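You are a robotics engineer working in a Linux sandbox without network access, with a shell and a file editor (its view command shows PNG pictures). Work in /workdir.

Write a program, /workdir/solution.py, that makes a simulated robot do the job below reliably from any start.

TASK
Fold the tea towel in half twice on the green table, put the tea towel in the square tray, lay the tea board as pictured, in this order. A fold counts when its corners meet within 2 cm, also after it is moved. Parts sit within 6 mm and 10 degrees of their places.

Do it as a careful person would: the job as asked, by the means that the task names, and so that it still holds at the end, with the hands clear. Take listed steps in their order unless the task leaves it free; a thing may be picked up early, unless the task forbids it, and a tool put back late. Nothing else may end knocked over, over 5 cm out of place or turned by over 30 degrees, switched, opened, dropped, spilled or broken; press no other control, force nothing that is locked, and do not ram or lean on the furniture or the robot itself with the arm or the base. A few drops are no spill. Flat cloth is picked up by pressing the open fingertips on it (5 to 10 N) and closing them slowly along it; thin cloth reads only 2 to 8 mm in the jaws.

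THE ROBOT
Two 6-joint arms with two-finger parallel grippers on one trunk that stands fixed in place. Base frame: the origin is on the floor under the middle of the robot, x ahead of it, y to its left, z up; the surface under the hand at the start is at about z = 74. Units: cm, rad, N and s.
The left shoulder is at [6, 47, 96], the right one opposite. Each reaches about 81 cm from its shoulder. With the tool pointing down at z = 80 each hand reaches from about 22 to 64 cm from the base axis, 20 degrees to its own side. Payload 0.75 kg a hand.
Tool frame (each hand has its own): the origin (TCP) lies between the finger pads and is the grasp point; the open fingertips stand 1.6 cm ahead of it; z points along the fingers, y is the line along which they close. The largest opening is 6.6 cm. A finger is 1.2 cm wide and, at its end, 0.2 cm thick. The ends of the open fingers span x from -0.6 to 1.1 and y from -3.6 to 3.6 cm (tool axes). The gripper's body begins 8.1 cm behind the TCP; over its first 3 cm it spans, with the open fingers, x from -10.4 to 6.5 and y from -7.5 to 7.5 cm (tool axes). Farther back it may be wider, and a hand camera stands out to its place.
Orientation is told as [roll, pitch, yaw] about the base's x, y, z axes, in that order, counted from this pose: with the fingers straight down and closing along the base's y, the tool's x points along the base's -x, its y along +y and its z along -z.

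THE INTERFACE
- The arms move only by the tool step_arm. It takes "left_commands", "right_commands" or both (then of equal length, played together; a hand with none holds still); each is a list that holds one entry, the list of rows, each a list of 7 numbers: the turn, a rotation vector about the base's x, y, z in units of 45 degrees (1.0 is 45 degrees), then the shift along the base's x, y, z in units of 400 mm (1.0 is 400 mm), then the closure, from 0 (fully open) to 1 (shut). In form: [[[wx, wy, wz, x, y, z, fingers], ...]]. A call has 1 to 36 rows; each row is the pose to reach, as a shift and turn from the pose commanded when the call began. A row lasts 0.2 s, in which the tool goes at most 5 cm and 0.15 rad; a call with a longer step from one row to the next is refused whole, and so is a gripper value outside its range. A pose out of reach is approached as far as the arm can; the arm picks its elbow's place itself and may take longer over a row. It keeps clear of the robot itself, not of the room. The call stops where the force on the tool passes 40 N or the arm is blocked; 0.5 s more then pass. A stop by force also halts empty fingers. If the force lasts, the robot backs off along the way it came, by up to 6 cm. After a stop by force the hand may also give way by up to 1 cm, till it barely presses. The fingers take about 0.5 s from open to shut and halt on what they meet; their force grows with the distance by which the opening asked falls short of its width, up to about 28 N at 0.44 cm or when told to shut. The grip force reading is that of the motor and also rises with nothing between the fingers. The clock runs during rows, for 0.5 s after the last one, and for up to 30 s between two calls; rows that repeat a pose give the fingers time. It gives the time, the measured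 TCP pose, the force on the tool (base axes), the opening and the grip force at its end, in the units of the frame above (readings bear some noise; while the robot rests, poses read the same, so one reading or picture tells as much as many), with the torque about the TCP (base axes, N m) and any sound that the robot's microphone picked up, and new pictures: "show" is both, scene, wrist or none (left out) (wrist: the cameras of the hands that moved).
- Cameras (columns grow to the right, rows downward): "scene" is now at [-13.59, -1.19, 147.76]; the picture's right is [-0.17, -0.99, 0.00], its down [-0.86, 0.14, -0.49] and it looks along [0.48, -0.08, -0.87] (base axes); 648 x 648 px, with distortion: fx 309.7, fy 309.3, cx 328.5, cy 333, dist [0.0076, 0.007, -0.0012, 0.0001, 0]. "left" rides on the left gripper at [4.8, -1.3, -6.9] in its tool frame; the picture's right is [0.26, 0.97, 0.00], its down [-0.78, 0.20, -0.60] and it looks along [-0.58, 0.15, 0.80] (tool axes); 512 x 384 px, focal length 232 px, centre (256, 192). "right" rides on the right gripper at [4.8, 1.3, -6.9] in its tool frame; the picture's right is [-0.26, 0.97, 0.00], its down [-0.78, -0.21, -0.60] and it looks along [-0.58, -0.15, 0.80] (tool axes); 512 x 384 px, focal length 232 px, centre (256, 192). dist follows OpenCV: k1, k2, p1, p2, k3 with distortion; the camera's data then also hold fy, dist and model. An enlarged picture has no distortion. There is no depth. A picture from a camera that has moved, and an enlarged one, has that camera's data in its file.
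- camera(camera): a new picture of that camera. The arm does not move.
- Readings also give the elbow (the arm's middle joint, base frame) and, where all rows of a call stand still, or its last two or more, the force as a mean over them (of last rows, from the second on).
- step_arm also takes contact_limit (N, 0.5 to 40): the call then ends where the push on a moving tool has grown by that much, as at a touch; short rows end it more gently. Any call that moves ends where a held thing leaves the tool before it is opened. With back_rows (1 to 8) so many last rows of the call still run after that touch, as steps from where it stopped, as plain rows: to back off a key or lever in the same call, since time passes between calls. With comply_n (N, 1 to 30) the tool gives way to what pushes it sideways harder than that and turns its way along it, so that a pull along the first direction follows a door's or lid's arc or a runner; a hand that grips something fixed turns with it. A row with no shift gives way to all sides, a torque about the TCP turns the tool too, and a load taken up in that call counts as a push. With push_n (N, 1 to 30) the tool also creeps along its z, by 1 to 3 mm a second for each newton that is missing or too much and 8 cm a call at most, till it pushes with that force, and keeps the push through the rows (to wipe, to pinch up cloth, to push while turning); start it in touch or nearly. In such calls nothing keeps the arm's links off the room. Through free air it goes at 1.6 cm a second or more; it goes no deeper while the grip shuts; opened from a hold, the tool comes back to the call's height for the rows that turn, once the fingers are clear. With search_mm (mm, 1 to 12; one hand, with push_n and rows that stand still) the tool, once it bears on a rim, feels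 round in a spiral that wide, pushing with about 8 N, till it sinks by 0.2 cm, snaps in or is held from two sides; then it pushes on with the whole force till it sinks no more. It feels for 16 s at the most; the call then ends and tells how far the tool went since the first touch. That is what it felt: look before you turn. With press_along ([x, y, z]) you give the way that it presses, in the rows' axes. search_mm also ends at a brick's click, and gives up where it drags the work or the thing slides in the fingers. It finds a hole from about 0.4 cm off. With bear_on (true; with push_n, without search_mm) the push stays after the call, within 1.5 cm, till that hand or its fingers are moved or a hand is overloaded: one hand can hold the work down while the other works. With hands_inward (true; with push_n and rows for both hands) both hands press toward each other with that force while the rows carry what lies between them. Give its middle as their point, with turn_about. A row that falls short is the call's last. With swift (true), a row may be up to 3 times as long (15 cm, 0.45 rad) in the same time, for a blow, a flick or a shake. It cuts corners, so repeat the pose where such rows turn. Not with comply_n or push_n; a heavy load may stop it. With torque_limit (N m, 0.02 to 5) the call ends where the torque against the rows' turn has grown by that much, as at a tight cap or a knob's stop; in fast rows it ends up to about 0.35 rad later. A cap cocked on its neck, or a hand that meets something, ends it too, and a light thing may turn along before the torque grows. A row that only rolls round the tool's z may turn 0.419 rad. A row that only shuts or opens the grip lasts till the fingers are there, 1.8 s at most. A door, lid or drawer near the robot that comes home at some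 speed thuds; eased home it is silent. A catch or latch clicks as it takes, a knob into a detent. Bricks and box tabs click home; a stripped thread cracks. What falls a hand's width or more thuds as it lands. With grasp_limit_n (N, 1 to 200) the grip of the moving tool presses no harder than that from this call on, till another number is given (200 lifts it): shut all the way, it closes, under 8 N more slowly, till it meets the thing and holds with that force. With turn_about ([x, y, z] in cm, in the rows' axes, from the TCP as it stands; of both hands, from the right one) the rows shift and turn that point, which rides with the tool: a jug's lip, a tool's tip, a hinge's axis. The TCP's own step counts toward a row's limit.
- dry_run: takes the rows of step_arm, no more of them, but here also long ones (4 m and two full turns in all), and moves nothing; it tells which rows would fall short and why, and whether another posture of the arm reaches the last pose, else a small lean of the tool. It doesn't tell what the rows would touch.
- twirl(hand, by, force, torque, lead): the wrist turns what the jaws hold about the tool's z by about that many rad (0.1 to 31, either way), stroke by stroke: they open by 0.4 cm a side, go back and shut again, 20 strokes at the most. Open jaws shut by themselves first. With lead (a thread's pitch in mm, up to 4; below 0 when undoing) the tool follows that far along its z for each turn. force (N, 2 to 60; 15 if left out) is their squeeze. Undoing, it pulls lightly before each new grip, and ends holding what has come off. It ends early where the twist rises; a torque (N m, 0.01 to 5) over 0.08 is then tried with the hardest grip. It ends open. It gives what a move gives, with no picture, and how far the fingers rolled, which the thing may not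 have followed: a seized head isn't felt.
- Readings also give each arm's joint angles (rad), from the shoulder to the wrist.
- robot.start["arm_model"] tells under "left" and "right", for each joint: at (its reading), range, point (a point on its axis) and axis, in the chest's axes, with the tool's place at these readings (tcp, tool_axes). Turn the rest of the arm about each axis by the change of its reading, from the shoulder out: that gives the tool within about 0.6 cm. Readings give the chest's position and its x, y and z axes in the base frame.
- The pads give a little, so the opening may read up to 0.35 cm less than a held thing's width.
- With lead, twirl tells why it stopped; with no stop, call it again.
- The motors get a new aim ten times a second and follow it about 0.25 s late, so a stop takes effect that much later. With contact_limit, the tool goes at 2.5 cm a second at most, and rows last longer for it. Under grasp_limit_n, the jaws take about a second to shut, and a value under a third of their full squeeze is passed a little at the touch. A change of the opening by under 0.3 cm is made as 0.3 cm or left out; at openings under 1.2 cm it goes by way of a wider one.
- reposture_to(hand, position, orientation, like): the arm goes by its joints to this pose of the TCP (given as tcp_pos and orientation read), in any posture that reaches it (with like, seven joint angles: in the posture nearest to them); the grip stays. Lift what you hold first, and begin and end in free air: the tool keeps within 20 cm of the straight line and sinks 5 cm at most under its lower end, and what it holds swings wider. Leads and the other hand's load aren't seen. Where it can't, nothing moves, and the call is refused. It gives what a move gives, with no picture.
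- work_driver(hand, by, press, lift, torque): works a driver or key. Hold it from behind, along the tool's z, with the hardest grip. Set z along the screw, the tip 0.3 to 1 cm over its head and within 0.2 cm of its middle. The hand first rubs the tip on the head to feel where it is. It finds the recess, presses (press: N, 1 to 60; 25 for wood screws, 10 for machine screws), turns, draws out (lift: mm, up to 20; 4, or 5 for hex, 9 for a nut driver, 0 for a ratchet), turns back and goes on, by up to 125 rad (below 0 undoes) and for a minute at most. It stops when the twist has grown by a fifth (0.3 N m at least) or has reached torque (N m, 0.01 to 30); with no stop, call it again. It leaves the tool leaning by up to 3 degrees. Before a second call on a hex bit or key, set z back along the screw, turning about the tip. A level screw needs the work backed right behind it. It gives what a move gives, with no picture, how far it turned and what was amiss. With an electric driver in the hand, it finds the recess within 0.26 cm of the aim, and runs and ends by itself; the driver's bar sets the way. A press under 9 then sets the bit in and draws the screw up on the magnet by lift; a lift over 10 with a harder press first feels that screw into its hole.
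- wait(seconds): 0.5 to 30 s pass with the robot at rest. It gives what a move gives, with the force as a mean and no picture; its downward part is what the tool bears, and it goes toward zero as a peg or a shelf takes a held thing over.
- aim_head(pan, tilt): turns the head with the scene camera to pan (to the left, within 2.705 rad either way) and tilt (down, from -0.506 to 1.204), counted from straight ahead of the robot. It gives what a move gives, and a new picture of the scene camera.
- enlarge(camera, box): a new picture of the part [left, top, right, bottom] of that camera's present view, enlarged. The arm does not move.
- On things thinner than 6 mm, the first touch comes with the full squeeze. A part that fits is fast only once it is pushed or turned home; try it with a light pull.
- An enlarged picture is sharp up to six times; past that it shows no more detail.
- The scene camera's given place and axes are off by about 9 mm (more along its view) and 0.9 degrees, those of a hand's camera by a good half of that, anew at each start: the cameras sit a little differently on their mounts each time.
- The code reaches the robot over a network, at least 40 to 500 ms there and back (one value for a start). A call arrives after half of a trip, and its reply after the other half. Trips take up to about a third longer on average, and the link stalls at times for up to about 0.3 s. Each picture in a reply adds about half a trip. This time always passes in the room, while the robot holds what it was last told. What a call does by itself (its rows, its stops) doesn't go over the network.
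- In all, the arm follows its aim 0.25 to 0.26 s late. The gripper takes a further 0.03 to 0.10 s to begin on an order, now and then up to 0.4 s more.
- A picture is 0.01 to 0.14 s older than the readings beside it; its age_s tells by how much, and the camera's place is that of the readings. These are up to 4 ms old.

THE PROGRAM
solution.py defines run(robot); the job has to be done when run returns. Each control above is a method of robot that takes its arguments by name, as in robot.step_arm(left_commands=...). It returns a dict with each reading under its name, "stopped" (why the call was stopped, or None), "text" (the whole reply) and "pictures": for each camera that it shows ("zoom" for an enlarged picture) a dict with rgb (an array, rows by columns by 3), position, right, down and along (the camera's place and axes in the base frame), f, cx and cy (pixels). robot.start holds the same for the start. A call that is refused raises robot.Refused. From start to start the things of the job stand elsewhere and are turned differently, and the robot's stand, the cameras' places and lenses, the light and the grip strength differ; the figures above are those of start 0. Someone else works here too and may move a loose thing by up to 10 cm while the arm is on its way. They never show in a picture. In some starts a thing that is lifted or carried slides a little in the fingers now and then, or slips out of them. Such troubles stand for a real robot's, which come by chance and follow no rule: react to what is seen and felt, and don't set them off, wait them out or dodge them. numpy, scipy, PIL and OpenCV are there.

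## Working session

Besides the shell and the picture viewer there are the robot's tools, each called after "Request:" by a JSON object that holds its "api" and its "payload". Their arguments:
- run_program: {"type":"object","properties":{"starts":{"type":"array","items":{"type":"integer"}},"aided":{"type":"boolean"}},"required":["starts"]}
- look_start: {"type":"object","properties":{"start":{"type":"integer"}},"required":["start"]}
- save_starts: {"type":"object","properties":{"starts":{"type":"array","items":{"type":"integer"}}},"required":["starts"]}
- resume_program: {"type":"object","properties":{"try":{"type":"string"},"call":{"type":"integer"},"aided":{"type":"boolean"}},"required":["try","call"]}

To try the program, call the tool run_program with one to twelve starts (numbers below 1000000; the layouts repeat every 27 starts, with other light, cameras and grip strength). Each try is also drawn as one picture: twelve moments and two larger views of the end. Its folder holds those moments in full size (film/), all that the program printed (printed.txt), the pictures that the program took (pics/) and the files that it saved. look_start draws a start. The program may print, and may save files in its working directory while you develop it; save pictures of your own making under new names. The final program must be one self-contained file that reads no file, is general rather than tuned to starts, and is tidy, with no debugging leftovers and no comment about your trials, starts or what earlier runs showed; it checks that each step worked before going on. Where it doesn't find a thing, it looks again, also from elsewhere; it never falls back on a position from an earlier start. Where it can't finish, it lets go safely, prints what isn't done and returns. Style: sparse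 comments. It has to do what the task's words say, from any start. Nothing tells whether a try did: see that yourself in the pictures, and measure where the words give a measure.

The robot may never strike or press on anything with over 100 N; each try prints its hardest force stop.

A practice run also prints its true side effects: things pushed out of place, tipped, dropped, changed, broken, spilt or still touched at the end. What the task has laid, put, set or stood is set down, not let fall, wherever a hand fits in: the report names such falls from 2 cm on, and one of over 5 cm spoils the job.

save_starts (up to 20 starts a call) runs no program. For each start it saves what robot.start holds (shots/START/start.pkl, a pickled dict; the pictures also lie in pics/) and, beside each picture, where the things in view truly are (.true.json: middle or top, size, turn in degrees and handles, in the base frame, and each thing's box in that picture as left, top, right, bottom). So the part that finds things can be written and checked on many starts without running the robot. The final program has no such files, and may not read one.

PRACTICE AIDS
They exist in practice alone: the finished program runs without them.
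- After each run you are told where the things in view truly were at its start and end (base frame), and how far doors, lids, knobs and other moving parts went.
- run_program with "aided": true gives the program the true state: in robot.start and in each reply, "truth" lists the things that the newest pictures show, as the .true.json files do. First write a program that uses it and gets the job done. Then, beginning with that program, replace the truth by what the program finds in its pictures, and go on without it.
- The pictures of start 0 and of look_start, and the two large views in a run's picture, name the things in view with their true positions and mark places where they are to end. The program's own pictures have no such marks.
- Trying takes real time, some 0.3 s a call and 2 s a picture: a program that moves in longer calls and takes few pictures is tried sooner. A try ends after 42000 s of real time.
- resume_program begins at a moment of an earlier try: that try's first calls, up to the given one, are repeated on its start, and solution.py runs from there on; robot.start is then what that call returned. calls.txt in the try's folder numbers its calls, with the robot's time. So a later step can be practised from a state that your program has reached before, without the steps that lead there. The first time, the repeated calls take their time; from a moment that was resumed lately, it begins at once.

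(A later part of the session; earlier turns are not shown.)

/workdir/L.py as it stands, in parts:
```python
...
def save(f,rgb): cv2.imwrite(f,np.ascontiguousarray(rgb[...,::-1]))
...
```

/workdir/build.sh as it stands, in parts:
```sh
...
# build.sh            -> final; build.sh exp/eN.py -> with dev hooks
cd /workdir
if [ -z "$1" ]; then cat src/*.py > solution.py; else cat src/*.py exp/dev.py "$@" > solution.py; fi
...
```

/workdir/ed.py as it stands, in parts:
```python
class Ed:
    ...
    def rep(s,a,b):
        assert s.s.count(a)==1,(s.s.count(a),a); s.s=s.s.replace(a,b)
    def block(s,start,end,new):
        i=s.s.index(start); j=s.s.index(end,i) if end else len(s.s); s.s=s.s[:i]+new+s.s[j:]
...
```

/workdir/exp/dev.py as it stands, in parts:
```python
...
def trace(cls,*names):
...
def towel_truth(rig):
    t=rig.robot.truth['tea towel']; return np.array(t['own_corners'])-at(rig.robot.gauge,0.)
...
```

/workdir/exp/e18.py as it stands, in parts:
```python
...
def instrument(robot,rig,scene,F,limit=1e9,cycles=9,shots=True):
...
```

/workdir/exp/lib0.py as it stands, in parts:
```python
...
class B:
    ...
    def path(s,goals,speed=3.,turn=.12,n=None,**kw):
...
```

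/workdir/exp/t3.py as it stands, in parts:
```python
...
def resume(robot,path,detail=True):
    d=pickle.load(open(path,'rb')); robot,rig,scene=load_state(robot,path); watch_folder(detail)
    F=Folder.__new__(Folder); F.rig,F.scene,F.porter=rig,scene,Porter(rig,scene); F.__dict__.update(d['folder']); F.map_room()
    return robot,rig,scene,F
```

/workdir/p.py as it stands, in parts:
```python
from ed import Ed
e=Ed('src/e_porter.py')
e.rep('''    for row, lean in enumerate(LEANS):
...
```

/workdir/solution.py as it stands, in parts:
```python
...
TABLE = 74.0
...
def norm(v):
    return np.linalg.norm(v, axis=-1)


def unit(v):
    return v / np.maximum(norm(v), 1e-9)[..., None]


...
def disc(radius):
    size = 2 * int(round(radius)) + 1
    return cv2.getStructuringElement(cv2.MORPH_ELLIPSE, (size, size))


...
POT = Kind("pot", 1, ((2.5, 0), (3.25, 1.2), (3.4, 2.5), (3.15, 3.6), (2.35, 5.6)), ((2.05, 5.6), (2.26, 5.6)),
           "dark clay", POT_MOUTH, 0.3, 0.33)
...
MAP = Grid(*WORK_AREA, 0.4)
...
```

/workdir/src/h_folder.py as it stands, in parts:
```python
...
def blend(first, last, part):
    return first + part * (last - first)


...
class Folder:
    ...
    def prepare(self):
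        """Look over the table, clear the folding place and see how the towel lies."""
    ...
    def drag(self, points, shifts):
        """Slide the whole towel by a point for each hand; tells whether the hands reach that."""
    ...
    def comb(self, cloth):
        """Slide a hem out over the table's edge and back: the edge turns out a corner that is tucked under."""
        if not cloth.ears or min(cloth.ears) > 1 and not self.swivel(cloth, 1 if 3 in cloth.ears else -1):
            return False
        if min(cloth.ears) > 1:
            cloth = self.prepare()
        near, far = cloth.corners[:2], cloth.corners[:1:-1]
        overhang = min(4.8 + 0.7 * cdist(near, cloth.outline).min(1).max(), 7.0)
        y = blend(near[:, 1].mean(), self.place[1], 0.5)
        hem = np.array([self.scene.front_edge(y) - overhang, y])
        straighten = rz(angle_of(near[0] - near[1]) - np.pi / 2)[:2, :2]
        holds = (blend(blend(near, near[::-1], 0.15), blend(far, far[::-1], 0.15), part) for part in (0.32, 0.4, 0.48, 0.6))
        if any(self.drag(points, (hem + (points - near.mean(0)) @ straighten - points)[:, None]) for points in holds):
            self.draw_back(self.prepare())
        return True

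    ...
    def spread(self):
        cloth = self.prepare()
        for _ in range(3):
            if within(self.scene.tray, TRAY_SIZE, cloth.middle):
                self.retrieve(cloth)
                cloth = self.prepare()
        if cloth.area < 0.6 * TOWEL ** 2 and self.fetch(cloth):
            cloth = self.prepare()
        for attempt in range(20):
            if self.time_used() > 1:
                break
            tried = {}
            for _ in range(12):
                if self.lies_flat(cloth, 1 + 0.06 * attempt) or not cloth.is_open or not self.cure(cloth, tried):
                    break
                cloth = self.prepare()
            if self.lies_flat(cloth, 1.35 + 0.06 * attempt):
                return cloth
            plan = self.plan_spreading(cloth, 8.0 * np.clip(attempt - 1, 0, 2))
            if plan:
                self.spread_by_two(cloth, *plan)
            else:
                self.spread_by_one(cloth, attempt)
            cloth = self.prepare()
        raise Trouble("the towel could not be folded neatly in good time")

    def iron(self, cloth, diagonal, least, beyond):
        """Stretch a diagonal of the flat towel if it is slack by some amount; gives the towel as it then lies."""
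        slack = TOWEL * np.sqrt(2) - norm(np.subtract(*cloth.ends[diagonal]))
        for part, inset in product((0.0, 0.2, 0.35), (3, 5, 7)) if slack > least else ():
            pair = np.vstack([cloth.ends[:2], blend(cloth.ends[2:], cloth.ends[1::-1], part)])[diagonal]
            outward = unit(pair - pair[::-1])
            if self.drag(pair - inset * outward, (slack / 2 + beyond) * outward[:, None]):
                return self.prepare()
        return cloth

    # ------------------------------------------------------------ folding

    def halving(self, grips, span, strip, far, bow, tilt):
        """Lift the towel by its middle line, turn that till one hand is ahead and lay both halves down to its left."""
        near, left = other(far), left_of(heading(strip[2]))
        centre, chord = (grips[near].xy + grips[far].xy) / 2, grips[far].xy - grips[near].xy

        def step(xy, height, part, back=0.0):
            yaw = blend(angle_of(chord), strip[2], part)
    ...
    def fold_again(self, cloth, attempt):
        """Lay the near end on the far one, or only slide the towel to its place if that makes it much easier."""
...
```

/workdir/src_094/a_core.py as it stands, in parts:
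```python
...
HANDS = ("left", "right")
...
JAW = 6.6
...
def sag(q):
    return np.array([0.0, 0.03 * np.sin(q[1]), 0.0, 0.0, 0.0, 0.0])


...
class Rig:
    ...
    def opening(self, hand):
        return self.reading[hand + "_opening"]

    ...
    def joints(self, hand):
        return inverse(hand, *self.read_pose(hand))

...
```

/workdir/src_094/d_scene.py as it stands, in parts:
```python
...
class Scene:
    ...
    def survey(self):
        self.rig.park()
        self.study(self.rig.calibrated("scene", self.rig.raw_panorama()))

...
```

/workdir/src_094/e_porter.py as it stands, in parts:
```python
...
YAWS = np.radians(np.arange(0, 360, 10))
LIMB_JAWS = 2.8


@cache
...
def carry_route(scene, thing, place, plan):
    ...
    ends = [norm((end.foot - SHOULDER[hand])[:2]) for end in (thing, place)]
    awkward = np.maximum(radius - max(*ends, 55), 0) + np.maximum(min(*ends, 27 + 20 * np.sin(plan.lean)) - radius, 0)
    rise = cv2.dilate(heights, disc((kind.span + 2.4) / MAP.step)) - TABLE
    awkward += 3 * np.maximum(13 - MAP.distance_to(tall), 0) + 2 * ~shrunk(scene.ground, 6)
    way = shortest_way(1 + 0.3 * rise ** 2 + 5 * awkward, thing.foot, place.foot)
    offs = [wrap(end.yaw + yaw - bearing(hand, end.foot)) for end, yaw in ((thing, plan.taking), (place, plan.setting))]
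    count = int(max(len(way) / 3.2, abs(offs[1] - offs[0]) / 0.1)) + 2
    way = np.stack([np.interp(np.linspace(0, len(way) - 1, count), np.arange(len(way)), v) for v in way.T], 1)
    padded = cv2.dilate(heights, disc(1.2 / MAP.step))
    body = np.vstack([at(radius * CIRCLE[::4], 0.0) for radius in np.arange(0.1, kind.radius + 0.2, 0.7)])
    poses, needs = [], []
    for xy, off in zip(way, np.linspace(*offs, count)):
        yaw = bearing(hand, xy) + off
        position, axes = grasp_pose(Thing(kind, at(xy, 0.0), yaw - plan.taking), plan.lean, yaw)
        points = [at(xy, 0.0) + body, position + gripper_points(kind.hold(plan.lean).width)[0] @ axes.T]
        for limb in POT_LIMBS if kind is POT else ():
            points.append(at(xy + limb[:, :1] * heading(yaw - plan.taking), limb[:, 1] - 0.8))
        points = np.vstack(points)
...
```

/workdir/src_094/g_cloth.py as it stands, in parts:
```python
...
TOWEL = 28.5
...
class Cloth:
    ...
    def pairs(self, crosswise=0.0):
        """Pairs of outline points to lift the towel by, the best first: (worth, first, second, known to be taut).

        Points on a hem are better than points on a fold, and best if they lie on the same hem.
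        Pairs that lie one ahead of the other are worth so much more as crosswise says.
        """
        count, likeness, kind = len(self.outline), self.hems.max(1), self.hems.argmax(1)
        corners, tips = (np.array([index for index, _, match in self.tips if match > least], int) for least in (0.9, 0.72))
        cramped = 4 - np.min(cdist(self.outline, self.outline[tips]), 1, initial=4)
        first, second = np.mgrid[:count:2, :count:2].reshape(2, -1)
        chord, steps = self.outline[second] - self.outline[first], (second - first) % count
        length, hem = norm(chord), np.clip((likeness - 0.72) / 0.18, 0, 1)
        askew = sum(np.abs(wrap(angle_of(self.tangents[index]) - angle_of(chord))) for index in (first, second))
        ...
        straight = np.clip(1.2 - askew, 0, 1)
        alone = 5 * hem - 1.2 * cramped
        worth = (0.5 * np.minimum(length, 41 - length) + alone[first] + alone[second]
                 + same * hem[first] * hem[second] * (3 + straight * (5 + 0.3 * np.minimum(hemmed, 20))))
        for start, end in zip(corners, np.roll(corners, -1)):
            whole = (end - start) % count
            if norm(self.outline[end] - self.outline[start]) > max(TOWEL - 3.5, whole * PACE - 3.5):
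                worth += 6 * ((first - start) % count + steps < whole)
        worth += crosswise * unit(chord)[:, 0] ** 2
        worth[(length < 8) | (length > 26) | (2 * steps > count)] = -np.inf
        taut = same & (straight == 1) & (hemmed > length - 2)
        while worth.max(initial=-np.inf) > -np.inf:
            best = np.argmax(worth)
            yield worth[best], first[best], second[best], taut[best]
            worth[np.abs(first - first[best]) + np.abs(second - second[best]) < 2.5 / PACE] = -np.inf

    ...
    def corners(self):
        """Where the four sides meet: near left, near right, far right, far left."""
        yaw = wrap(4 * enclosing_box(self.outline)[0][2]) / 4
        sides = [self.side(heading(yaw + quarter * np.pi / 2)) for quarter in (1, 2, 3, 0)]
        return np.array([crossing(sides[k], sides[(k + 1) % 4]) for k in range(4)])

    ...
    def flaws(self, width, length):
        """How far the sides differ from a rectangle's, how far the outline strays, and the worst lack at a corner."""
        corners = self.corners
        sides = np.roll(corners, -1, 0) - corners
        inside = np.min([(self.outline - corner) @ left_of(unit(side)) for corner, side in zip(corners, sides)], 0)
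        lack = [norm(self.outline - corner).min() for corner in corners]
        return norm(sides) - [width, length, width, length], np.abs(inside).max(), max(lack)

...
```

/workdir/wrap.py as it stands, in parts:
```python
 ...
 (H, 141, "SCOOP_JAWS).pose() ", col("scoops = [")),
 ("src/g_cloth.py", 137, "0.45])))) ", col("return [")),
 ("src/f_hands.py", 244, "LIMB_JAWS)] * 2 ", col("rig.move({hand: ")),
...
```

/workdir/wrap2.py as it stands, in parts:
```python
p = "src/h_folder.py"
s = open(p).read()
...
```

```bash
cd /workdir; cat > /tmp/e.py <<'E'
import sys; sys.path.insert(0,'/workdir')
from ed import Ed
e=Ed('src/h_folder.py')
e.block('    def iron(self, cloth, diagonal','    # ------------------------------------------------------------ folding','''    def tauten(self, pairs, stretch):
        """Pull the cloth apart between the first pair of its points that the hands reach; tells whether there is one."""
        for pair, inset in product(pairs, (3, 5, 7)):
            outward = unit(pair - pair[::-1])
            if self.drag(pair - inset * outward, stretch * outward[:, None]):
                return True
        return False

    def iron(self, cloth, diagonal, least, beyond):
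        """Stretch a diagonal of the flat towel if it is slack by some amount; gives the towel as it then lies."""
        slack = TOWEL * np.sqrt(2) - norm(np.subtract(*cloth.ends[diagonal]))
        pairs = (np.vstack([cloth.ends[:2], blend(cloth.ends[2:], cloth.ends[1::-1], part)])[diagonal] for part in (0.0, 0.2, 0.35))
        return self.prepare() if slack > least and self.tauten(pairs, slack / 2 + beyond) else cloth

    def straighten(self, cloth):
        """Draw out an arch that has stayed in one side of the towel folded once; gives the towel as it then lies."""
        try:
            sides, stray, lack = cloth.flaws(TOWEL / 2, TOWEL)
        except Trouble:
            return cloth
        slack = -sides[1::2].min()
        if not (1.2 < slack < 4.5 and max(*np.abs(sides[::2]), stray, lack) < 2):
            return cloth
        ends = blend(cloth.corners[[1, 2]], cloth.corners[[0, 3]], 0.3 if sides[1] < sides[3] else 0.7)
        return self.prepare() if self.tauten([ends, ends[::-1]], slack / 2 + 0.4) else cloth

''')
e.rep('''                cloth = self.prepare()
                stage = self.stage''','''                cloth = self.straighten(self.prepare())
                stage = self.stage''')
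e.rep('for attempt in range(20):','for attempt in range(30):')
e.rep('8.0 * np.clip(attempt - 1, 0, 2))','(0, 0, 8, 16)[attempt % 4])')
e.save()
e=Ed('src/g_cloth.py')
e.rep('''        worth += crosswise * unit(chord)[:, 0] ** 2
''','''        worth += crosswise * same * hem[first] * hem[second] * unit(chord)[:, 0] ** 2
''')
e.rep('Pairs that lie one ahead of the other are worth so much more as crosswise says.','Such pairs that lie one ahead of the other are worth so much more as crosswise says.')
e.save()
e=Ed('src/e_porter.py')
e.rep('''    padded = cv2.dilate(heights, disc(1.2 / MAP.step))
''','''    padded = cv2.dilate(np.where((heights > TABLE) & (kind is POT), heights + POT_SAG, heights), disc(1.2 / MAP.step))
''')
e.rep('LIMB_JAWS = 2.8\n','LIMB_JAWS = 2.8\nPOT_SAG = 1.0\n')
e.save()
E
python /tmp/e.py; ./build.sh; python names.py solution.py; awk 'length>132' solution.py; cat L.py | head -30; sed -n 1,200p exp/tl.py | grep -n "def load_state" -A22; cat build.sh; python d45.py | cut -c1-110
```

```text
unused defs ['run']
unused globals ['run']
unknown attrs []
import glob,json,pickle,os
exec(''.join(open(f).read() for f in sorted(glob.glob('/workdir/src/*.py'))))
np.set_printoptions(linewidth=200,suppress=True,precision=2)
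def load(f):
    p=json.load(open(f[:-4]+'.json')); p['rgb']=cv2.imread(f)[...,::-1].copy(); return View.of(p)
def save(f,rgb): cv2.imwrite(f,np.ascontiguousarray(rgb[...,::-1]))
def asview(d): return View(d['rgb'],d['f'],d['centre'],d['position'],d['axes'])
def rig_of(d):
    c=pickle.load(open(d+'/calib.pkl','rb')); r=Rig.__new__(Rig); r.errors=c['errors']; r.head_errors=c['head']; r.mount=c['mount']; r.green={k:load(d+f'/pics/000_{k}.png').table_colour() for k in ('scene','left','right')}; return r,c
def snapview(f):
    d=pickle.load(open(f[:-4]+'.pkl','rb')); v=View(cv2.imread(f)[...,::-1].copy(),d['f'],d['centre'],d['position'],d['axes'],d['green']); v.corners=d['corners']; return v
def top(v,c,half=19,step=.04,z=TABLE+.1,marks=()):
    g=Grid(np.array(c[:2])-half,np.array(c[:2])+half-step/2,step); im=np.ascontiguousarray(g.rectify(v,v.rgb,z))
    for k,p in enumerate(marks):
        i,j=g.index(p); cv2.circle(im,(int(j),int(i)),4,(255,0,0),1)
    return np.ascontiguousarray(im[::-1,::-1])
#!/bin/bash
# build.sh            -> final; build.sh exp/eN.py -> with dev hooks
cd /workdir
if [ -z "$1" ]; then cat src/*.py > solution.py; else cat src/*.py exp/dev.py "$@" > solution.py; fi
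python3 -c "import ast;ast.parse(open('solution.py').read())"
[('pot', array([ 77.36, -39.68,  74.  ])), ('infuser', array([ 68.44, -33.92,  74.  ])), ('lid', array([ 68.24
[ 57.6 -38.5  75.6] -1.5707963267948966 6.03883921190038 71.73445476198988
pull None
[ 52.4 -19.6  74. ] 11.623892818282235 Plan(cost=np.float64(4.691036551200858), hand='right', lean=np.float64(
foot [ 77.36 -39.68  75.7 ] under 74.0 hull 4.7 [ 6.5  0.  -6.4] [ 68.13 -37.3   82.27] strain 0.87 q [0.08 1.
foot [ 76.63 -42.02  77.8 ] under 74.0 hull 7.6 [ 0.6  -0.68  1.6 ] [ 77.16 -40.03  81.63] strain 0.64 q [0.06
foot [ 74.4  -44.23  79.7 ] under 74.0 hull 9.5 [ 0.6  -0.68  1.6 ] [ 75.1  -42.3   83.54] strain 0.12 q [0.05
foot [ 72.   -45.16  79.7 ] under 74.0 hull 8.3 [ 1.37 -1.83 -1.9 ] [ 69.62 -44.2   85.27] strain 0.19 q [0.05
foot [ 69.6 -45.2  79.7] under 75.6 hull 6.9 [ 0.75 -0.91  0.9 ] [ 69.9  -43.52  83.88] strain 0.48 q [ 0.07  
foot [ 67.2  -45.19  79.7 ] under 75.9 hull 6.5 [ 0.6  -0.68  1.6 ] [ 68.25 -43.43  83.54] strain 0.69 q [ 0.0
foot [ 64.8  -44.87  79.7 ] under 74.0 hull 7.0 [ 0.   -0.68  1.6 ] [ 66.3  -43.5   83.88] strain 0.8 q [ 0.11
foot [ 62.4  -43.76  79.7 ] under 75.6 hull 7.3 [ 0.6  -0.68  1.6 ] [ 63.61 -42.1   83.54] strain 0.8 q [ 0.15
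foot [ 60.01 -41.96  78.9 ] under 75.6 hull 7.0 [0.6  0.68 1.6 ] [ 61.92 -39.26  83.21] strain 0.75 q [ 0.21  
foot [ 58.06 -39.6   78.9 ] under 75.6 hull 5.4 [ 3.5 -7.5 -8.1] [ 47.83 -40.69  85.81] strain 0.59 q [ 0.28  
foot [ 57.57 -37.2   78.3 ] under 75.6 hull 4.8 [ 3.5 -7.5 -8.1] [ 47.33 -38.16  85.21] strain 0.4 q [ 0.34  0
foot [ 57.09 -34.8   78.9 ] under 75.6 hull 5.4 [ 3.5 -7.5 -8.1] [ 46.84 -35.63  85.81] strain 0.24 q [ 0.4   
foot [ 56.81 -32.4   78.9 ] under 75.6 hull 6.9 [0.6  0.38 1.6 ] [ 58.7  -30.03  83.11] strain 0.18 q [ 0.46  
foot [ 56.8 -30.   78.9] under 75.6 hull 6.5 [ 0.6  -0.68  1.6 ] [ 58.16 -28.46  82.74] strain 0.1 q [ 0.51  0
foot [ 56.8 -27.6  78.9] under 74.0 hull 8.7 [ 0.6  -0.68  1.6 ] [ 58.18 -26.08  82.74] strain 0.03 q [ 0.56  
foot [ 56.8 -25.2  78.9] under 74.0 hull 8.7 [ 0.6  -0.68  1.6 ] [ 58.21 -23.71  82.74] strain 0.0 q [ 0.61  0
foot [ 56.79 -22.8   78.9 ] under 74.0 hull 8.7 [ 0.6  -0.68  1.6 ] [ 58.23 -21.34  82.74] strain 0.0 q [ 0.65
foot [ 56.34 -20.57  76.4 ] under 74.0 hull 6.2 [ 0.6  -0.68  1.6 ] [ 57.81 -19.13  80.24] strain 0.0 q [ 0.69
foot [ 54.41 -19.64  75.7 ] under 74.0 hull 5.5 [ 0.6  -0.68  1.6 ] [ 55.92 -18.25  79.54] strain 0.08 q [ 0.7
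foot [ 52.4 -19.6  75.7] under 74.0 hull 5.5 [ 0.6  -0.68  1.6 ] [ 53.97 -18.27  79.54] strain 0.2 q [ 0.77  0
```

```bash
cd /workdir; grep -n "def load_state" -A22 exp/dev.py; grep -n "class Rig" -A110 src/a_core.py; sed -n 245,258p runs/094_start152/calls.txt
```

```text
92:def load_state(robot,path):
93-    d=pickle.load(open(path,'rb')); robot=Spy(robot); robot.n=d['n']; robot.gauge=d['gauge']
94-    rig=Rig.__new__(Rig); rig.__dict__.update(d['rig']); rig.robot=robot; rig.reading=robot.start; rig.lens={k:View(**v) for k,v in d['lens'].items()}
95-    scene=Scene.__new__(Scene); scene.__dict__.update(d['scene']); scene.rig=rig
96-    scene.loose,scene.laid=[[Thing(KINDS[k],f,y,p) for k,f,y,p in d[n]] for n in('loose','laid')]
97-    return robot,rig,scene
98-def towel_truth(rig):
99-    t=rig.robot.truth['tea towel']; return np.array(t['own_corners'])-at(rig.robot.gauge,0.)
100-def snap(rig,c,tag='',margin=21,z=TABLE,cam='scene'):
101-    v=rig.look(cam,at(c,z),margin); t=rig.robot.truth.get('tea towel',{})
102-    cv2.imwrite(f's{rig.robot.n:03d}_{tag}.png',v.rgb[...,::-1]); pickle.dump(dict(f=v.f,centre=v.centre,position=v.position,axes=v.axes,green=v.green,corners=towel_truth(rig)),open(f's{rig.robot.n:03d}_{tag}.pkl','wb'))
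103-    log(f'#{rig.robot.n} t={rig.robot.t} rt={time.time()-_t0:.0f} SNAP {tag}',np.round(towel_truth(rig),1).tolist(),'open',t.get('lies_open'),'top',t.get('top_z'),'jaws',[rig.opening(h) for h in HANDS]); return v
302:class Rig:
303-    """The robot in true coordinates: readings and commands pass through the calibration."""
304-
305-    def __init__(self, robot):
306-        self.robot, self.reading = robot, robot.start
307-        self.errors = {hand: ARM_USUAL for hand in HANDS}
308-        self.head_errors = np.zeros(6)
309-        self.closure = {hand: 0.0 for hand in HANDS}
310-        self.aim = {hand: self.joints(hand) - sag(self.joints(hand)) for hand in HANDS}
311-        self.lens = {name: View.of(picture) for name, picture in robot.start["pictures"].items()}
312-        self.green = {name: view.table_colour() for name, view in self.lens.items()}
313-        self.mount = {}
314-        for hand in HANDS:
315-            position, axes = self.read_pose(hand)
316-            self.mount[hand] = (axes.T @ (self.lens[hand].position - position), axes.T @ self.lens[hand].axes)
317-
318-    def read_pose(self, hand):
319-        axes = Rotation.from_euler("xyz", self.reading[hand + "_orientation"]).as_matrix() @ FINGERS_DOWN
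320-        return np.array(self.reading[hand + "_tcp_pos"]), axes
321-
322-    def pose(self, hand):
323-        return true_pose(hand, *self.read_pose(hand), self.errors[hand])
324-
325-    def position(self, hand):
326-        return self.pose(hand)[0]
327-
328-    def axes(self, hand):
329-        return self.pose(hand)[1]
330-
331-    def opening(self, hand):
332-        return self.reading[hand + "_opening"]
333-
334-    def true_camera(self, camera, view, errors=None):
335-        """Where a camera really is, given the place that came with its picture."""
336-        if camera == "scene":
337-            errors = self.head_errors if errors is None else errors
338-            return view.position + errors[3:], turn(errors[:3]) @ view.axes
339-        errors = self.errors[camera] if errors is None else errors
340-        offset, turned = self.mount[camera]
341-        axes = view.axes @ turned.T
342-        position, axes = true_pose(camera, view.position - axes @ offset, axes, errors)
343-        return position + axes @ (offset + errors[9:12]), axes @ turned @ turn(errors[6:9])
344-
345-    def calibrated(self, camera, view):
346-        return view.placed(*self.true_camera(camera, view), self.green[camera])
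347-
348-    def camera_now(self, camera):
349-        lens = self.lens[camera]
350-        if camera != "scene":
351-            position, axes = self.read_pose(camera)
352-            lens = lens.placed(position + axes @ self.mount[camera][0], axes @ self.mount[camera][1])
353-        return self.calibrated(camera, lens)
354-
355-    def aim_head(self, pan, tilt):
356-        self.reading = self.robot.aim_head(pan=pan, tilt=tilt)
357-        self.lens["scene"] = View.of(self.reading["pictures"]["scene"])
358-
359-    def raw_look(self, camera, points, margin=0.0):
360-        """A picture enlarged on some points, with a margin in cm round them."""
361-        lens = self.camera_now(camera)
362-        size = np.array(lens.rgb.shape[1::-1])
363-        points = np.reshape(points, (-1, 3))
364-        pixels, pad = lens.project(points), margin * lens.pixels_per_cm(points)[:, None]
365-        low, high = (pixels - pad).min(0), (pixels + pad).max(0)
366-        box = size * np.clip(np.max((high - low) / size), 1 / 6, 1)
367-        if box[0] > 0.9 * size[0] and camera != "scene":
368-            return View.of(self.robot.camera(camera=camera)["pictures"][camera])
369-        corner = np.clip((low + high - box) / 2, 0, size - box)
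370-        reply = self.robot.enlarge(camera=camera, box=[int(v) for v in (*corner, *(corner + box))])
371-        return View.of(reply["pictures"]["zoom"])
372-
373-    def look(self, camera, points, margin=0.0):
374-        return self.calibrated(camera, self.raw_look(camera, points, margin))
375-
376-    def raw_panorama(self):
377-        """The whole work area as one sharp picture of the scene camera."""
378-        tiles = [self.raw_look("scene", at([[21, y + 19], [21, y - 19], [96, y]], TABLE), 2) for y in (-44, -6, 32)]
379-        f = max(tile.f for tile in tiles)
380-        lows = [-tile.centre * f / tile.f for tile in tiles]
381-        highs = [low + np.array(tile.rgb.shape[1::-1]) * f / tile.f for low, tile in zip(lows, tiles)]
382-        origin = np.min(lows, 0)
383-        size = tuple((np.max(highs, 0) - origin).astype(int).tolist())
384-        canvas = np.zeros((size[1], size[0], 3), np.uint8)
385-        for tile, low in zip(tiles, lows):
386-            affine = np.c_[np.eye(2) * f / tile.f, low - origin]
387-            covered = cv2.warpAffine(np.full(tile.rgb.shape[:2], 255, np.uint8), affine, size) == 255
388-            canvas[covered] = cv2.warpAffine(tile.rgb, affine, size)[covered]
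389-        return View(canvas, f, -origin, tiles[0].position, tiles[0].axes)
390-
391-    def joints(self, hand):
392-        return inverse(hand, *self.read_pose(hand))
393-
394-    def play(self, tracks, **options):
395-        """Run rows of true (position, axes, closure) for one or both hands; tells why it stopped."""
396-        before = {hand: self.joints(hand) for hand in tracks}
397-        aims, ends = {}, {}
398-        for hand, rows in tracks.items():
399-            q = before[hand]
400-            slack = np.clip(q - sag(q) - self.aim[hand], -friction(q), friction(q))
401-            aims[hand] = [(*forward(hand, q - slack - sag(q)), self.closure[hand])]
402-            for position, axes, closure in rows:
403-                last, q = q, inverse(hand, *nominal_pose(hand, position, axes, self.errors[hand]))
404-                slack = np.clip(slack - 8 * wrap(q - last), -friction(q), friction(q))
405-                aims[hand].append((*forward(hand, q - slack - sag(q)), closure))
406-            ends[hand] = q, slack
407-        stopped = self.send(within_limits(aims), options)
408-        for hand in tracks:
409-            q, (end, slack) = self.joints(hand), ends[hand]
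410-            slid = (np.abs(q - before[hand]) > 0.004) & (np.abs(slack) >= friction(end)) | ("push_n" in options)
411-            self.aim[hand] = q - sag(q) - np.clip(slack + ~slid * (q - end), -friction(q), friction(q))
412-        return stopped
245 415.3 s step_arm
246 416.4 s step_arm
247 419.8 s step_arm
248 420.8 s step_arm
249 420.9 s enlarge
250 421.0 s enlarge
251 421.1 s enlarge
252 422.8 s enlarge
253 424.1 s step_arm
254 424.1 s enlarge
255 424.3 s enlarge
256 424.4 s enlarge
257 426.0 s enlarge
258 433.4 s step_arm
```

```bash
cd /workdir; cat > exp/r25.py <<'E'
def run(robot):
    robot,rig,scene,F=resume(robot,'/workdir/runs/094_start%d/base.pkl'%START,False)
    rig.aim={h:rig.joints(h)-sag(rig.joints(h)) for h in HANDS}; rig.closure={h:1-rig.opening(h)/JAW for h in HANDS}
    trace(Folder,'straighten','tauten','shift','take_end','hold_border')
    S=instrument(robot,rig,scene,F,shots=True); scene.survey(); c=towel_truth(rig); k=np.argsort(-c[:,0]); S['o']=[k[0],k[1],k[2],k[3]]
    for attempt in range(2,6):
        cloth=F.straighten(F.prepare()); stage=F.stage(cloth,1)
        if stage!=1: break
        F.fold_again(cloth,attempt)
START=152
E
./build.sh exp/t3.py exp/e18.py exp/r25.py
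```

```text
(no output)
```

Request:
{"api": "resume_program", "payload": {"try": "094_start152", "call": 252, "aided": true}}

```text
start 152: the program ran to its end; ended at 515 s after 79 calls; force stops 0; side effects: none; picture: runs/096_start152/film.png
truly, at the start (base frame, cm): tea towel middle [52.8, -2.7, 75.9], its own corners [[49.1, 4.6, 74.7], [49.1, -5.5, 74.1], [62.0, -9.1, 74.1], [63.1, 1.0, 74.6]], 31% lying open; green table top [58.8, 25.0, 74.0], turned 90.0 degrees; basket top [59.7, 20.8, 74.5], turned 176.0 degrees; bamboo tea board middle [43.8, -33.5, 75.1], turned -90.0 degrees; cup stand middle [43.0, 33.2, 74.6], turned -96.0 degrees; celadon cup middle [35.0, 27.8, 76.0], turned 96.0 degrees; cup stand middle [29.9, 15.7, 74.6], turned 92.0 degrees; celadon cup middle [29.2, -2.4, 76.0], turned -111.0 degrees; cup stand middle [37.9, 16.0, 74.6], turned 162.0 degrees; celadon cup middle [40.4, 7.9, 76.0], turned 95.0 degrees; small clay pot middle [73.6, -36.6, 76.8], turned 90.0 degrees; steel infuser middle [64.0, -17.2, 75.8], turned -30.0 degrees; clay lid middle [40.0, -6.2, 75.5], turned -8.0 degrees
truly, at the end (base frame, cm): tea towel middle [35.4, 2.5, 74.6], its own corners [[21.4, -0.3, 74.1], [45.6, 12.1, 74.1], [45.2, 12.2, 74.2], [21.8, 1.5, 75.2]], 42% lying open; green table top [58.8, 25.0, 74.0], turned 90.0 degrees; basket top [59.7, 20.8, 74.5], turned 176.0 degrees; bamboo tea board middle [43.8, -33.5, 75.1], turned -90.0 degrees; cup stand middle [43.0, 33.2, 74.6], turned -96.0 degrees; celadon cup middle [35.0, 27.8, 76.0], turned 96.0 degrees; cup stand middle [29.9, 15.7, 74.6], turned 92.0 degrees; celadon cup middle [49.8, 37.7, 76.0], turned -61.0 degrees; cup stand middle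 [40.9, 21.9, 74.6], turned 162.0 degrees; celadon cup middle [35.4, 36.2, 76.0], turned 125.0 degrees; small clay pot middle [73.6, -36.6, 76.8], turned 90.0 degrees; steel infuser middle [64.0, -17.2, 75.8], turned -30.0 degrees; clay lid middle [29.3, 23.4, 75.5], turned -48.0 degrees; thumb nut middle [30.8, 48.0, 74.5], turned -90.0 degrees; thumb nut middle [35.8, 48.0, 74.5], turned -90.0 degrees; thumb nut middle [30.8, 53.0, 74.5], turned -90.0 degrees
 stage 1 0.5 T-A [0.1 0.1] U-B [-0.2 -0.4]
jaws [0.18]
fold2 stage 0 2.1 T-A [ 0.4 -0.1] U-B [-0.4 -1.8]
```

```bash
cd /workdir; ls runs/096_start152 runs/096_start152/* | head -80; cut -c1-260 runs/096_start152/log.txt
```

```text
runs/096_start152/calls.txt
runs/096_start152/film.png
runs/096_start152/log.txt
runs/096_start152/printed.txt
runs/096_start152/s009.pkl
runs/096_start152/s009.png
runs/096_start152/s022.pkl
runs/096_start152/s022.png
runs/096_start152/s034_rise.pkl
runs/096_start152/s034_rise.png
runs/096_start152/s035_riseL.pkl
runs/096_start152/s035_riseL.png
runs/096_start152/s036_riseR.pkl
runs/096_start152/s036_riseR.png
runs/096_start152/s047_in.pkl
runs/096_start152/s047_in.png
runs/096_start152/s048_inL.pkl
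runs/096_start152/s048_inL.png
runs/096_start152/s049_inR.pkl
runs/096_start152/s049_inR.png
runs/096_start152/s051_took.pkl
runs/096_start152/s051_took.png
runs/096_start152/s052_tookL.pkl
runs/096_start152/s052_tookL.png
runs/096_start152/s055_took.pkl
runs/096_start152/s055_took.png
runs/096_start152/s056_tookL.pkl
runs/096_start152/s056_tookL.png
runs/096_start152/s057.pkl
runs/096_start152/s057.png
runs/096_start152/s061_took.pkl
runs/096_start152/s061_took.png
runs/096_start152/s062_tookL.pkl
runs/096_start152/s062_tookL.png
runs/096_start152/s063.pkl
runs/096_start152/s063.png
runs/096_start152/s067_took.pkl
runs/096_start152/s067_took.png
runs/096_start152/s068_tookL.pkl
runs/096_start152/s068_tookL.png
runs/096_start152/s069.pkl
runs/096_start152/s069.png
runs/096_start152/s078.pkl
runs/096_start152/s078.png
runs/096_start152/solution.py
runs/096_start152/st010.pkl
runs/096_start152/st023.pkl
runs/096_start152/st079.pkl

runs/096_start152:
calls.txt
film
film.png
log.txt
pics
printed.txt
s009.pkl
s009.png
s022.pkl
s022.png
s034_rise.pkl
s034_rise.png
s035_riseL.pkl
s035_riseL.png
s036_riseR.pkl
s036_riseR.png
s047_in.pkl
s047_in.png
s048_inL.pkl
s048_inL.png
s049_inR.pkl
s049_inR.png
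s051_took.pkl
s051_took.png
s052_tookL.pkl
s052_tookL.png
s055_took.pkl
s055_took.png
s056_tookL.pkl
s056_tookL.png
#9 t=426.5 rt=1574 SNAP [[29.2, 6.7, 0.7], [57.7, 4.4, 0.1], [57.7, 4.3, 0.3], [29.5, 7.2, 1.0]] top 75.5
STATE st010 call 10 t 429.6
   area 0.50
   slide [('left', array([31.99, -2.  ]), np.float64(0.38), array([-1.26,  0.11])), ('right', array([53.43, -3.86]), np.float64(0.52), array([ 1.26, -0.11]))]
#10-17 t=443.6 rt=1625 tauten ([[29.   -1.74]
 [56.42 -4.12]],[[56.42 -4.12]
 [29.   -1.74]]) 1.27 -> True
#22 t=444.5 rt=1636 SNAP [[29.1, 6.6, 0.7], [57.7, 4.6, 0.1], [57.6, 4.5, 0.3], [29.3, 7.0, 1.0]] top 75.0
STATE st023 call 23 t 447.9
   area 0.51
#10-23 t=447.9 rt=1638 straighten  -> 
   @ stage 1 A(57.6,4.5,z0.3) T(57.7,4.6,z0.1) U(29.1,6.6,z0.7) B(29.3,7.0,z1.0) [-0.3 14.2  0.1 15. ] 0.5 0.8 ev 0.83 corners [[29.0, 7.4], [28.1, -6.4], [56.5, -8.7], [58.2, 5.6]]
>>>  stage 1 0.5 T-A [0.1 0.1] U-B [-0.2 -0.4]
   turning 1.7 [[29.0, 7.4], [28.2, -6.8], [56.7, -8.9], [58.0, 5.4]] [('l', 0.73, 0.7, 0.75, np.float64(-1.64), np.float64(-1.68), [0.0, 0.0, 0.1, 0.0]), ('r', 0.73, 0.75, 0.75, np.float64(1.5), np.float64(1.54), [0.0, 0.0, 0.0, 0.0])]
   turning 0.7 [[27.8, 4.8], [27.8, -9.5], [56.3, -9.5], [56.3, 4.8]] [('l', 0.73, 0.75, 0.75, np.float64(-1.57), np.float64(-1.61), [0.0, 0.0, 0.0, 0.0]), ('r', 0.73, 0.75, 0.75, np.float64(1.57), np.float64(1.61), [0.0, 0.0, 0.0, 0.0])]
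      press [-0.4   0.4   0.46] [-0.2  -0.06  0.49]
      press [-0.11  0.25  0.46]
#34 t=463.6 rt=1702 SNAP rise [[30.0, 6.7, 74.8], [57.2, 5.1, 74.1], [57.2, 5.0, 74.3], [30.2, 7.1, 75.0]] open 0.49 top 75.6 jaws [4.8, 5.01]
   @ rise jaws 4.8 5.01 tips [43.2  4.4  3.5] [42.3 -5.7  3.4] A(57.2,5.0,z0.3) T(57.2,5.1,z0.1) U(30.0,6.7,z0.8) B(30.2,7.1,z1.0)
#35 t=463.6 rt=1703 SNAP riseL [[30.0, 6.7, 74.8], [57.2, 5.1, 74.1], [57.2, 5.0, 74.3], [30.2, 7.1, 75.0]] open 0.49 top 75.6 jaws [4.8, 5.01]
#36 t=463.6 rt=1704 SNAP riseR [[30.0, 6.7, 74.8], [57.2, 5.1, 74.1], [57.2, 5.0, 74.3], [30.2, 7.1, 75.0]] open 0.49 top 75.6 jaws [4.8, 5.01]
      press [-0.39  0.49  0.47] [-0.23 -0.15  0.52]
      press [-0.21  0.36  0.46] [-0.33 -0.43  0.52]
#47 t=478.6 rt=1736 SNAP in [[30.0, 6.8, 74.7], [57.1, 5.2, 74.1], [57.1, 5.1, 74.3], [30.2, 7.1, 74.9]] open 0.46 top 76.1 jaws [3.9, 3.72]
   @ in jaws 3.9 3.72 tips [43.   3.5  1.5] [42.3 -4.1  1.8] A(57.1,5.1,z0.3) T(57.1,5.2,z0.1) U(30.0,6.8,z0.7) B(30.2,7.1,z0.9)
#48 t=478.6 rt=1737 SNAP inL [[30.0, 6.8, 74.7], [57.1, 5.2, 74.1], [57.1, 5.1, 74.3], [30.2, 7.1, 74.9]] open 0.46 top 76.1 jaws [3.9, 3.72]
#49 t=478.6 rt=1739 SNAP inR [[30.0, 6.8, 74.7], [57.1, 5.2, 74.1], [57.2, 5.1, 74.3], [30.2, 7.1, 74.9]] open 0.46 top 76.1 jaws [3.9, 3.72]
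>>> jaws [0.18]
#51 t=481.2 rt=1752 SNAP took [[29.8, 6.8, 74.7], [57.2, 5.1, 74.1], [57.2, 5.1, 74.3], [30.3, 7.1, 74.9]] open 0.47 top 76.1 jaws [0.18, 3.72]
   @ took jaws 0.18 3.72 tips [43.4  4.7  0.6] [42.3 -4.   1.8] A(57.2,5.1,z0.3) T(57.2,5.1,z0.1) U(29.8,6.8,z0.7) B(30.3,7.1,z0.9)
#52 t=481.2 rt=1754 SNAP tookL [[29.8, 6.8, 74.7], [57.2, 5.1, 74.1], [57.2, 5.1, 74.3], [30.3, 7.1, 74.9]] open 0.47 top 76.1 jaws [0.18, 3.72]
   jaws [0.27]
#55 t=485.8 rt=1786 SNAP took [[29.9, 7.7, 74.7], [57.8, 5.0, 74.1], [56.9, 5.7, 74.3], [30.9, 8.2, 74.9]] open 0.49 top 76.1 jaws [0.27, 3.72]
   @ took jaws 0.27 3.72 tips [43.2  4.2  0.6] [42.3 -3.9  1.9] A(56.9,5.7,z0.3) T(57.8,5.0,z0.1) U(29.9,7.7,z0.7) B(30.9,8.2,z0.9)
#56 t=485.8 rt=1787 SNAP tookL [[29.9, 7.7, 74.7], [57.8, 5.0, 74.1], [56.9, 5.7, 74.3], [30.9, 8.2, 74.9]] open 0.49 top 76.1 jaws [0.27, 3.72]
#49-56 t=485.8 rt=1787 hold_border Grip(xy=array([43.48,  4.38]), yaw=np.float64(-1.63926672504 0.20 -> 1.90
#57 t=485.8 rt=1790 SNAP [[29.9, 7.7, 0.7], [57.8, 5.0, 0.1], [56.9, 5.7, 0.3], [30.9, 8.2, 0.9]] top 76.1
   jaws [0.24]
#61 t=493.8 rt=1891 SNAP took [[30.0, 8.0, 74.8], [57.8, 5.0, 74.1], [56.9, 5.7, 74.3], [30.9, 8.3, 74.9]] open 0.48 top 76.1 jaws [0.27, 0.24]
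   @ took jaws 0.27 0.24 tips [43.2  4.2  0.6] [31.  -3.5  0.7] A(56.9,5.7,z0.3) T(57.8,5.0,z0.1) U(30.0,8.0,z0.8) B(30.9,8.3,z0.9)
#62 t=493.8 rt=1895 SNAP tookL [[30.0, 8.0, 74.8], [57.8, 5.0, 74.1], [56.9, 5.7, 74.3], [30.9, 8.3, 74.9]] open 0.48 top 76.0 jaws [0.27, 0.24]
#63 t=493.8 rt=1898 SNAP [[30.0, 8.0, 0.8], [57.8, 5.0, 0.1], [56.9, 5.7, 0.3], [30.9, 8.3, 0.9]] top 76.0
   jaws [0.27]
#67 t=502.0 rt=2004 SNAP took [[22.4, -1.2, 74.3], [45.5, 12.1, 74.1], [45.1, 12.2, 74.2], [22.5, 0.6, 75.7]] open 0.38 top 77.8 jaws [0.27, 0.24]
   @ took jaws 0.27 0.24 tips [31.   5.3  0.6] [31.  -3.5  0.7] A(45.1,12.2,z0.2) T(45.5,12.1,z0.1) U(22.4,-1.2,z0.3) B(22.5,0.6,z1.7)
#68 t=502.0 rt=2006 SNAP tookL [[22.4, -1.2, 74.3], [45.5, 12.1, 74.1], [45.1, 12.2, 74.2], [22.5, 0.6, 75.7]] open 0.38 top 77.8 jaws [0.27, 0.24]
#23-68 t=502.0 rt=2006 take_end {'left': Page(gather=Grip(xy=array([43.35,  4.48]), yaw=np.f [[28.99  7.37]
 [28.16 -6.8 ]
 [56.72 -8.87]
 [57.97  5.39]] 0.20 -> ({'right': array([30.97, -3.49]), 'left': array([30.95,  5.35,[[29.53  8.48]
 [28.7  -5.7 ]
 [56.72 -8.87]
 [57.97  5.39]])
#69 t=502.0 rt=2010 SNAP [[22.4, -1.2, 0.3], [45.5, 12.1, 0.1], [45.1, 12.2, 0.2], [22.5, 0.6, 1.7]] top 77.8
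#23-73 t=510.2 rt=2062 fold_again  2 -> None
#78 t=511.3 rt=2078 SNAP [[21.4, -0.3, 0.1], [45.6, 12.1, 0.1], [45.2, 12.2, 0.2], [21.8, 1.5, 1.2]] top 77.4
STATE st079 call 79 t 514.9
   area 0.40
#79-79 t=514.9 rt=2083 straighten  -> 
   @ stage 0 A(45.2,12.2,z0.2) T(45.6,12.1,z0.1) U(21.4,-0.3,z0.1) B(21.8,1.5,z1.2) [ 0.3  8.1 -0.  11.1] 2.4 3.7 ev 0.20 corners [[21.1, 6.3], [27.4, -6.7], [49.0, -0.7], [45.5, 13.1]]
>>> fold2 stage 0 2.1 T-A [ 0.4 -0.1] U-B [-0.4 -1.8]
```

```bash
cd /workdir; for s in $(seq 144 155); do echo $s $(stat -c %y runs/094_start$s/pics/001* | cut -c12-19) $(stat -c %y runs/094_start$s/film.png| cut -c12-19) $(stat -c %y runs/094_start$s/solution.py| cut -c12-19) $(tail -1 runs/094_start$s/calls.txt); done; python - <<'E'
from PIL import Image, ImageDraw
import glob
fs=['s022','s035_riseL','s048_inL','s052_tookL','s056_tookL','s057','s062_tookL','s063','s067_took','s068_tookL','s078','s047_in']
M=Image.new('RGB',(1600,1200))
for k,f in enumerate(fs):
    im=Image.open(f'/workdir/runs/096_start152/{f}.png').convert('RGB'); im.thumbnail((400,400)); ImageDraw.Draw(im).text((3,3),f,fill='yellow'); M.paste(im,(k%4*400,k//4*400))
M.save('/workdir/pics/a.png')
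E
```

```text
144 00:00:00 15:58:07 622 1118.3 s step_arm
145 00:00:00 15:58:08 695 1167.1 s step_arm
146 00:00:00 15:58:54 631 1130.8 s step_arm
147 00:00:00 15:58:52 597 975.2 s step_arm
148 00:00:00 15:58:50 667 1177.0 s step_arm
149 00:00:00 15:58:07 580 1124.4 s step_arm
150 00:00:00 15:58:52 581 918.0 s step_arm
151 00:00:00 15:58:54 547 979.9 s step_arm
152 00:00:00 15:58:08 1133 1919.2 s step_arm
153 00:00:00 15:58:08 865 1778.4 s step_arm
154 00:00:00 15:58:50 649 1113.8 s step_arm
155 00:00:00 15:58:08 573 982.0 s step_armstat: cannot statx 'runs/094_start144/pics/001*': No such file or directory
stat: cannot statx 'runs/094_start145/pics/001*': No such file or directory
stat: cannot statx 'runs/094_start146/pics/001*': No such file or directory
stat: cannot statx 'runs/094_start147/pics/001*': No such file or directory
stat: cannot statx 'runs/094_start148/pics/001*': No such file or directory
stat: cannot statx 'runs/094_start149/pics/001*': No such file or directory
stat: cannot statx 'runs/094_start150/pics/001*': No such file or directory
stat: cannot statx 'runs/094_start151/pics/001*': No such file or directory
stat: cannot statx 'runs/094_start152/pics/001*': No such file or directory
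stat: cannot statx 'runs/094_start153/pics/001*': No such file or directory
stat: cannot statx 'runs/094_start154/pics/001*': No such file or directory
stat: cannot statx 'runs/094_start155/pics/001*': No such file or directory
```

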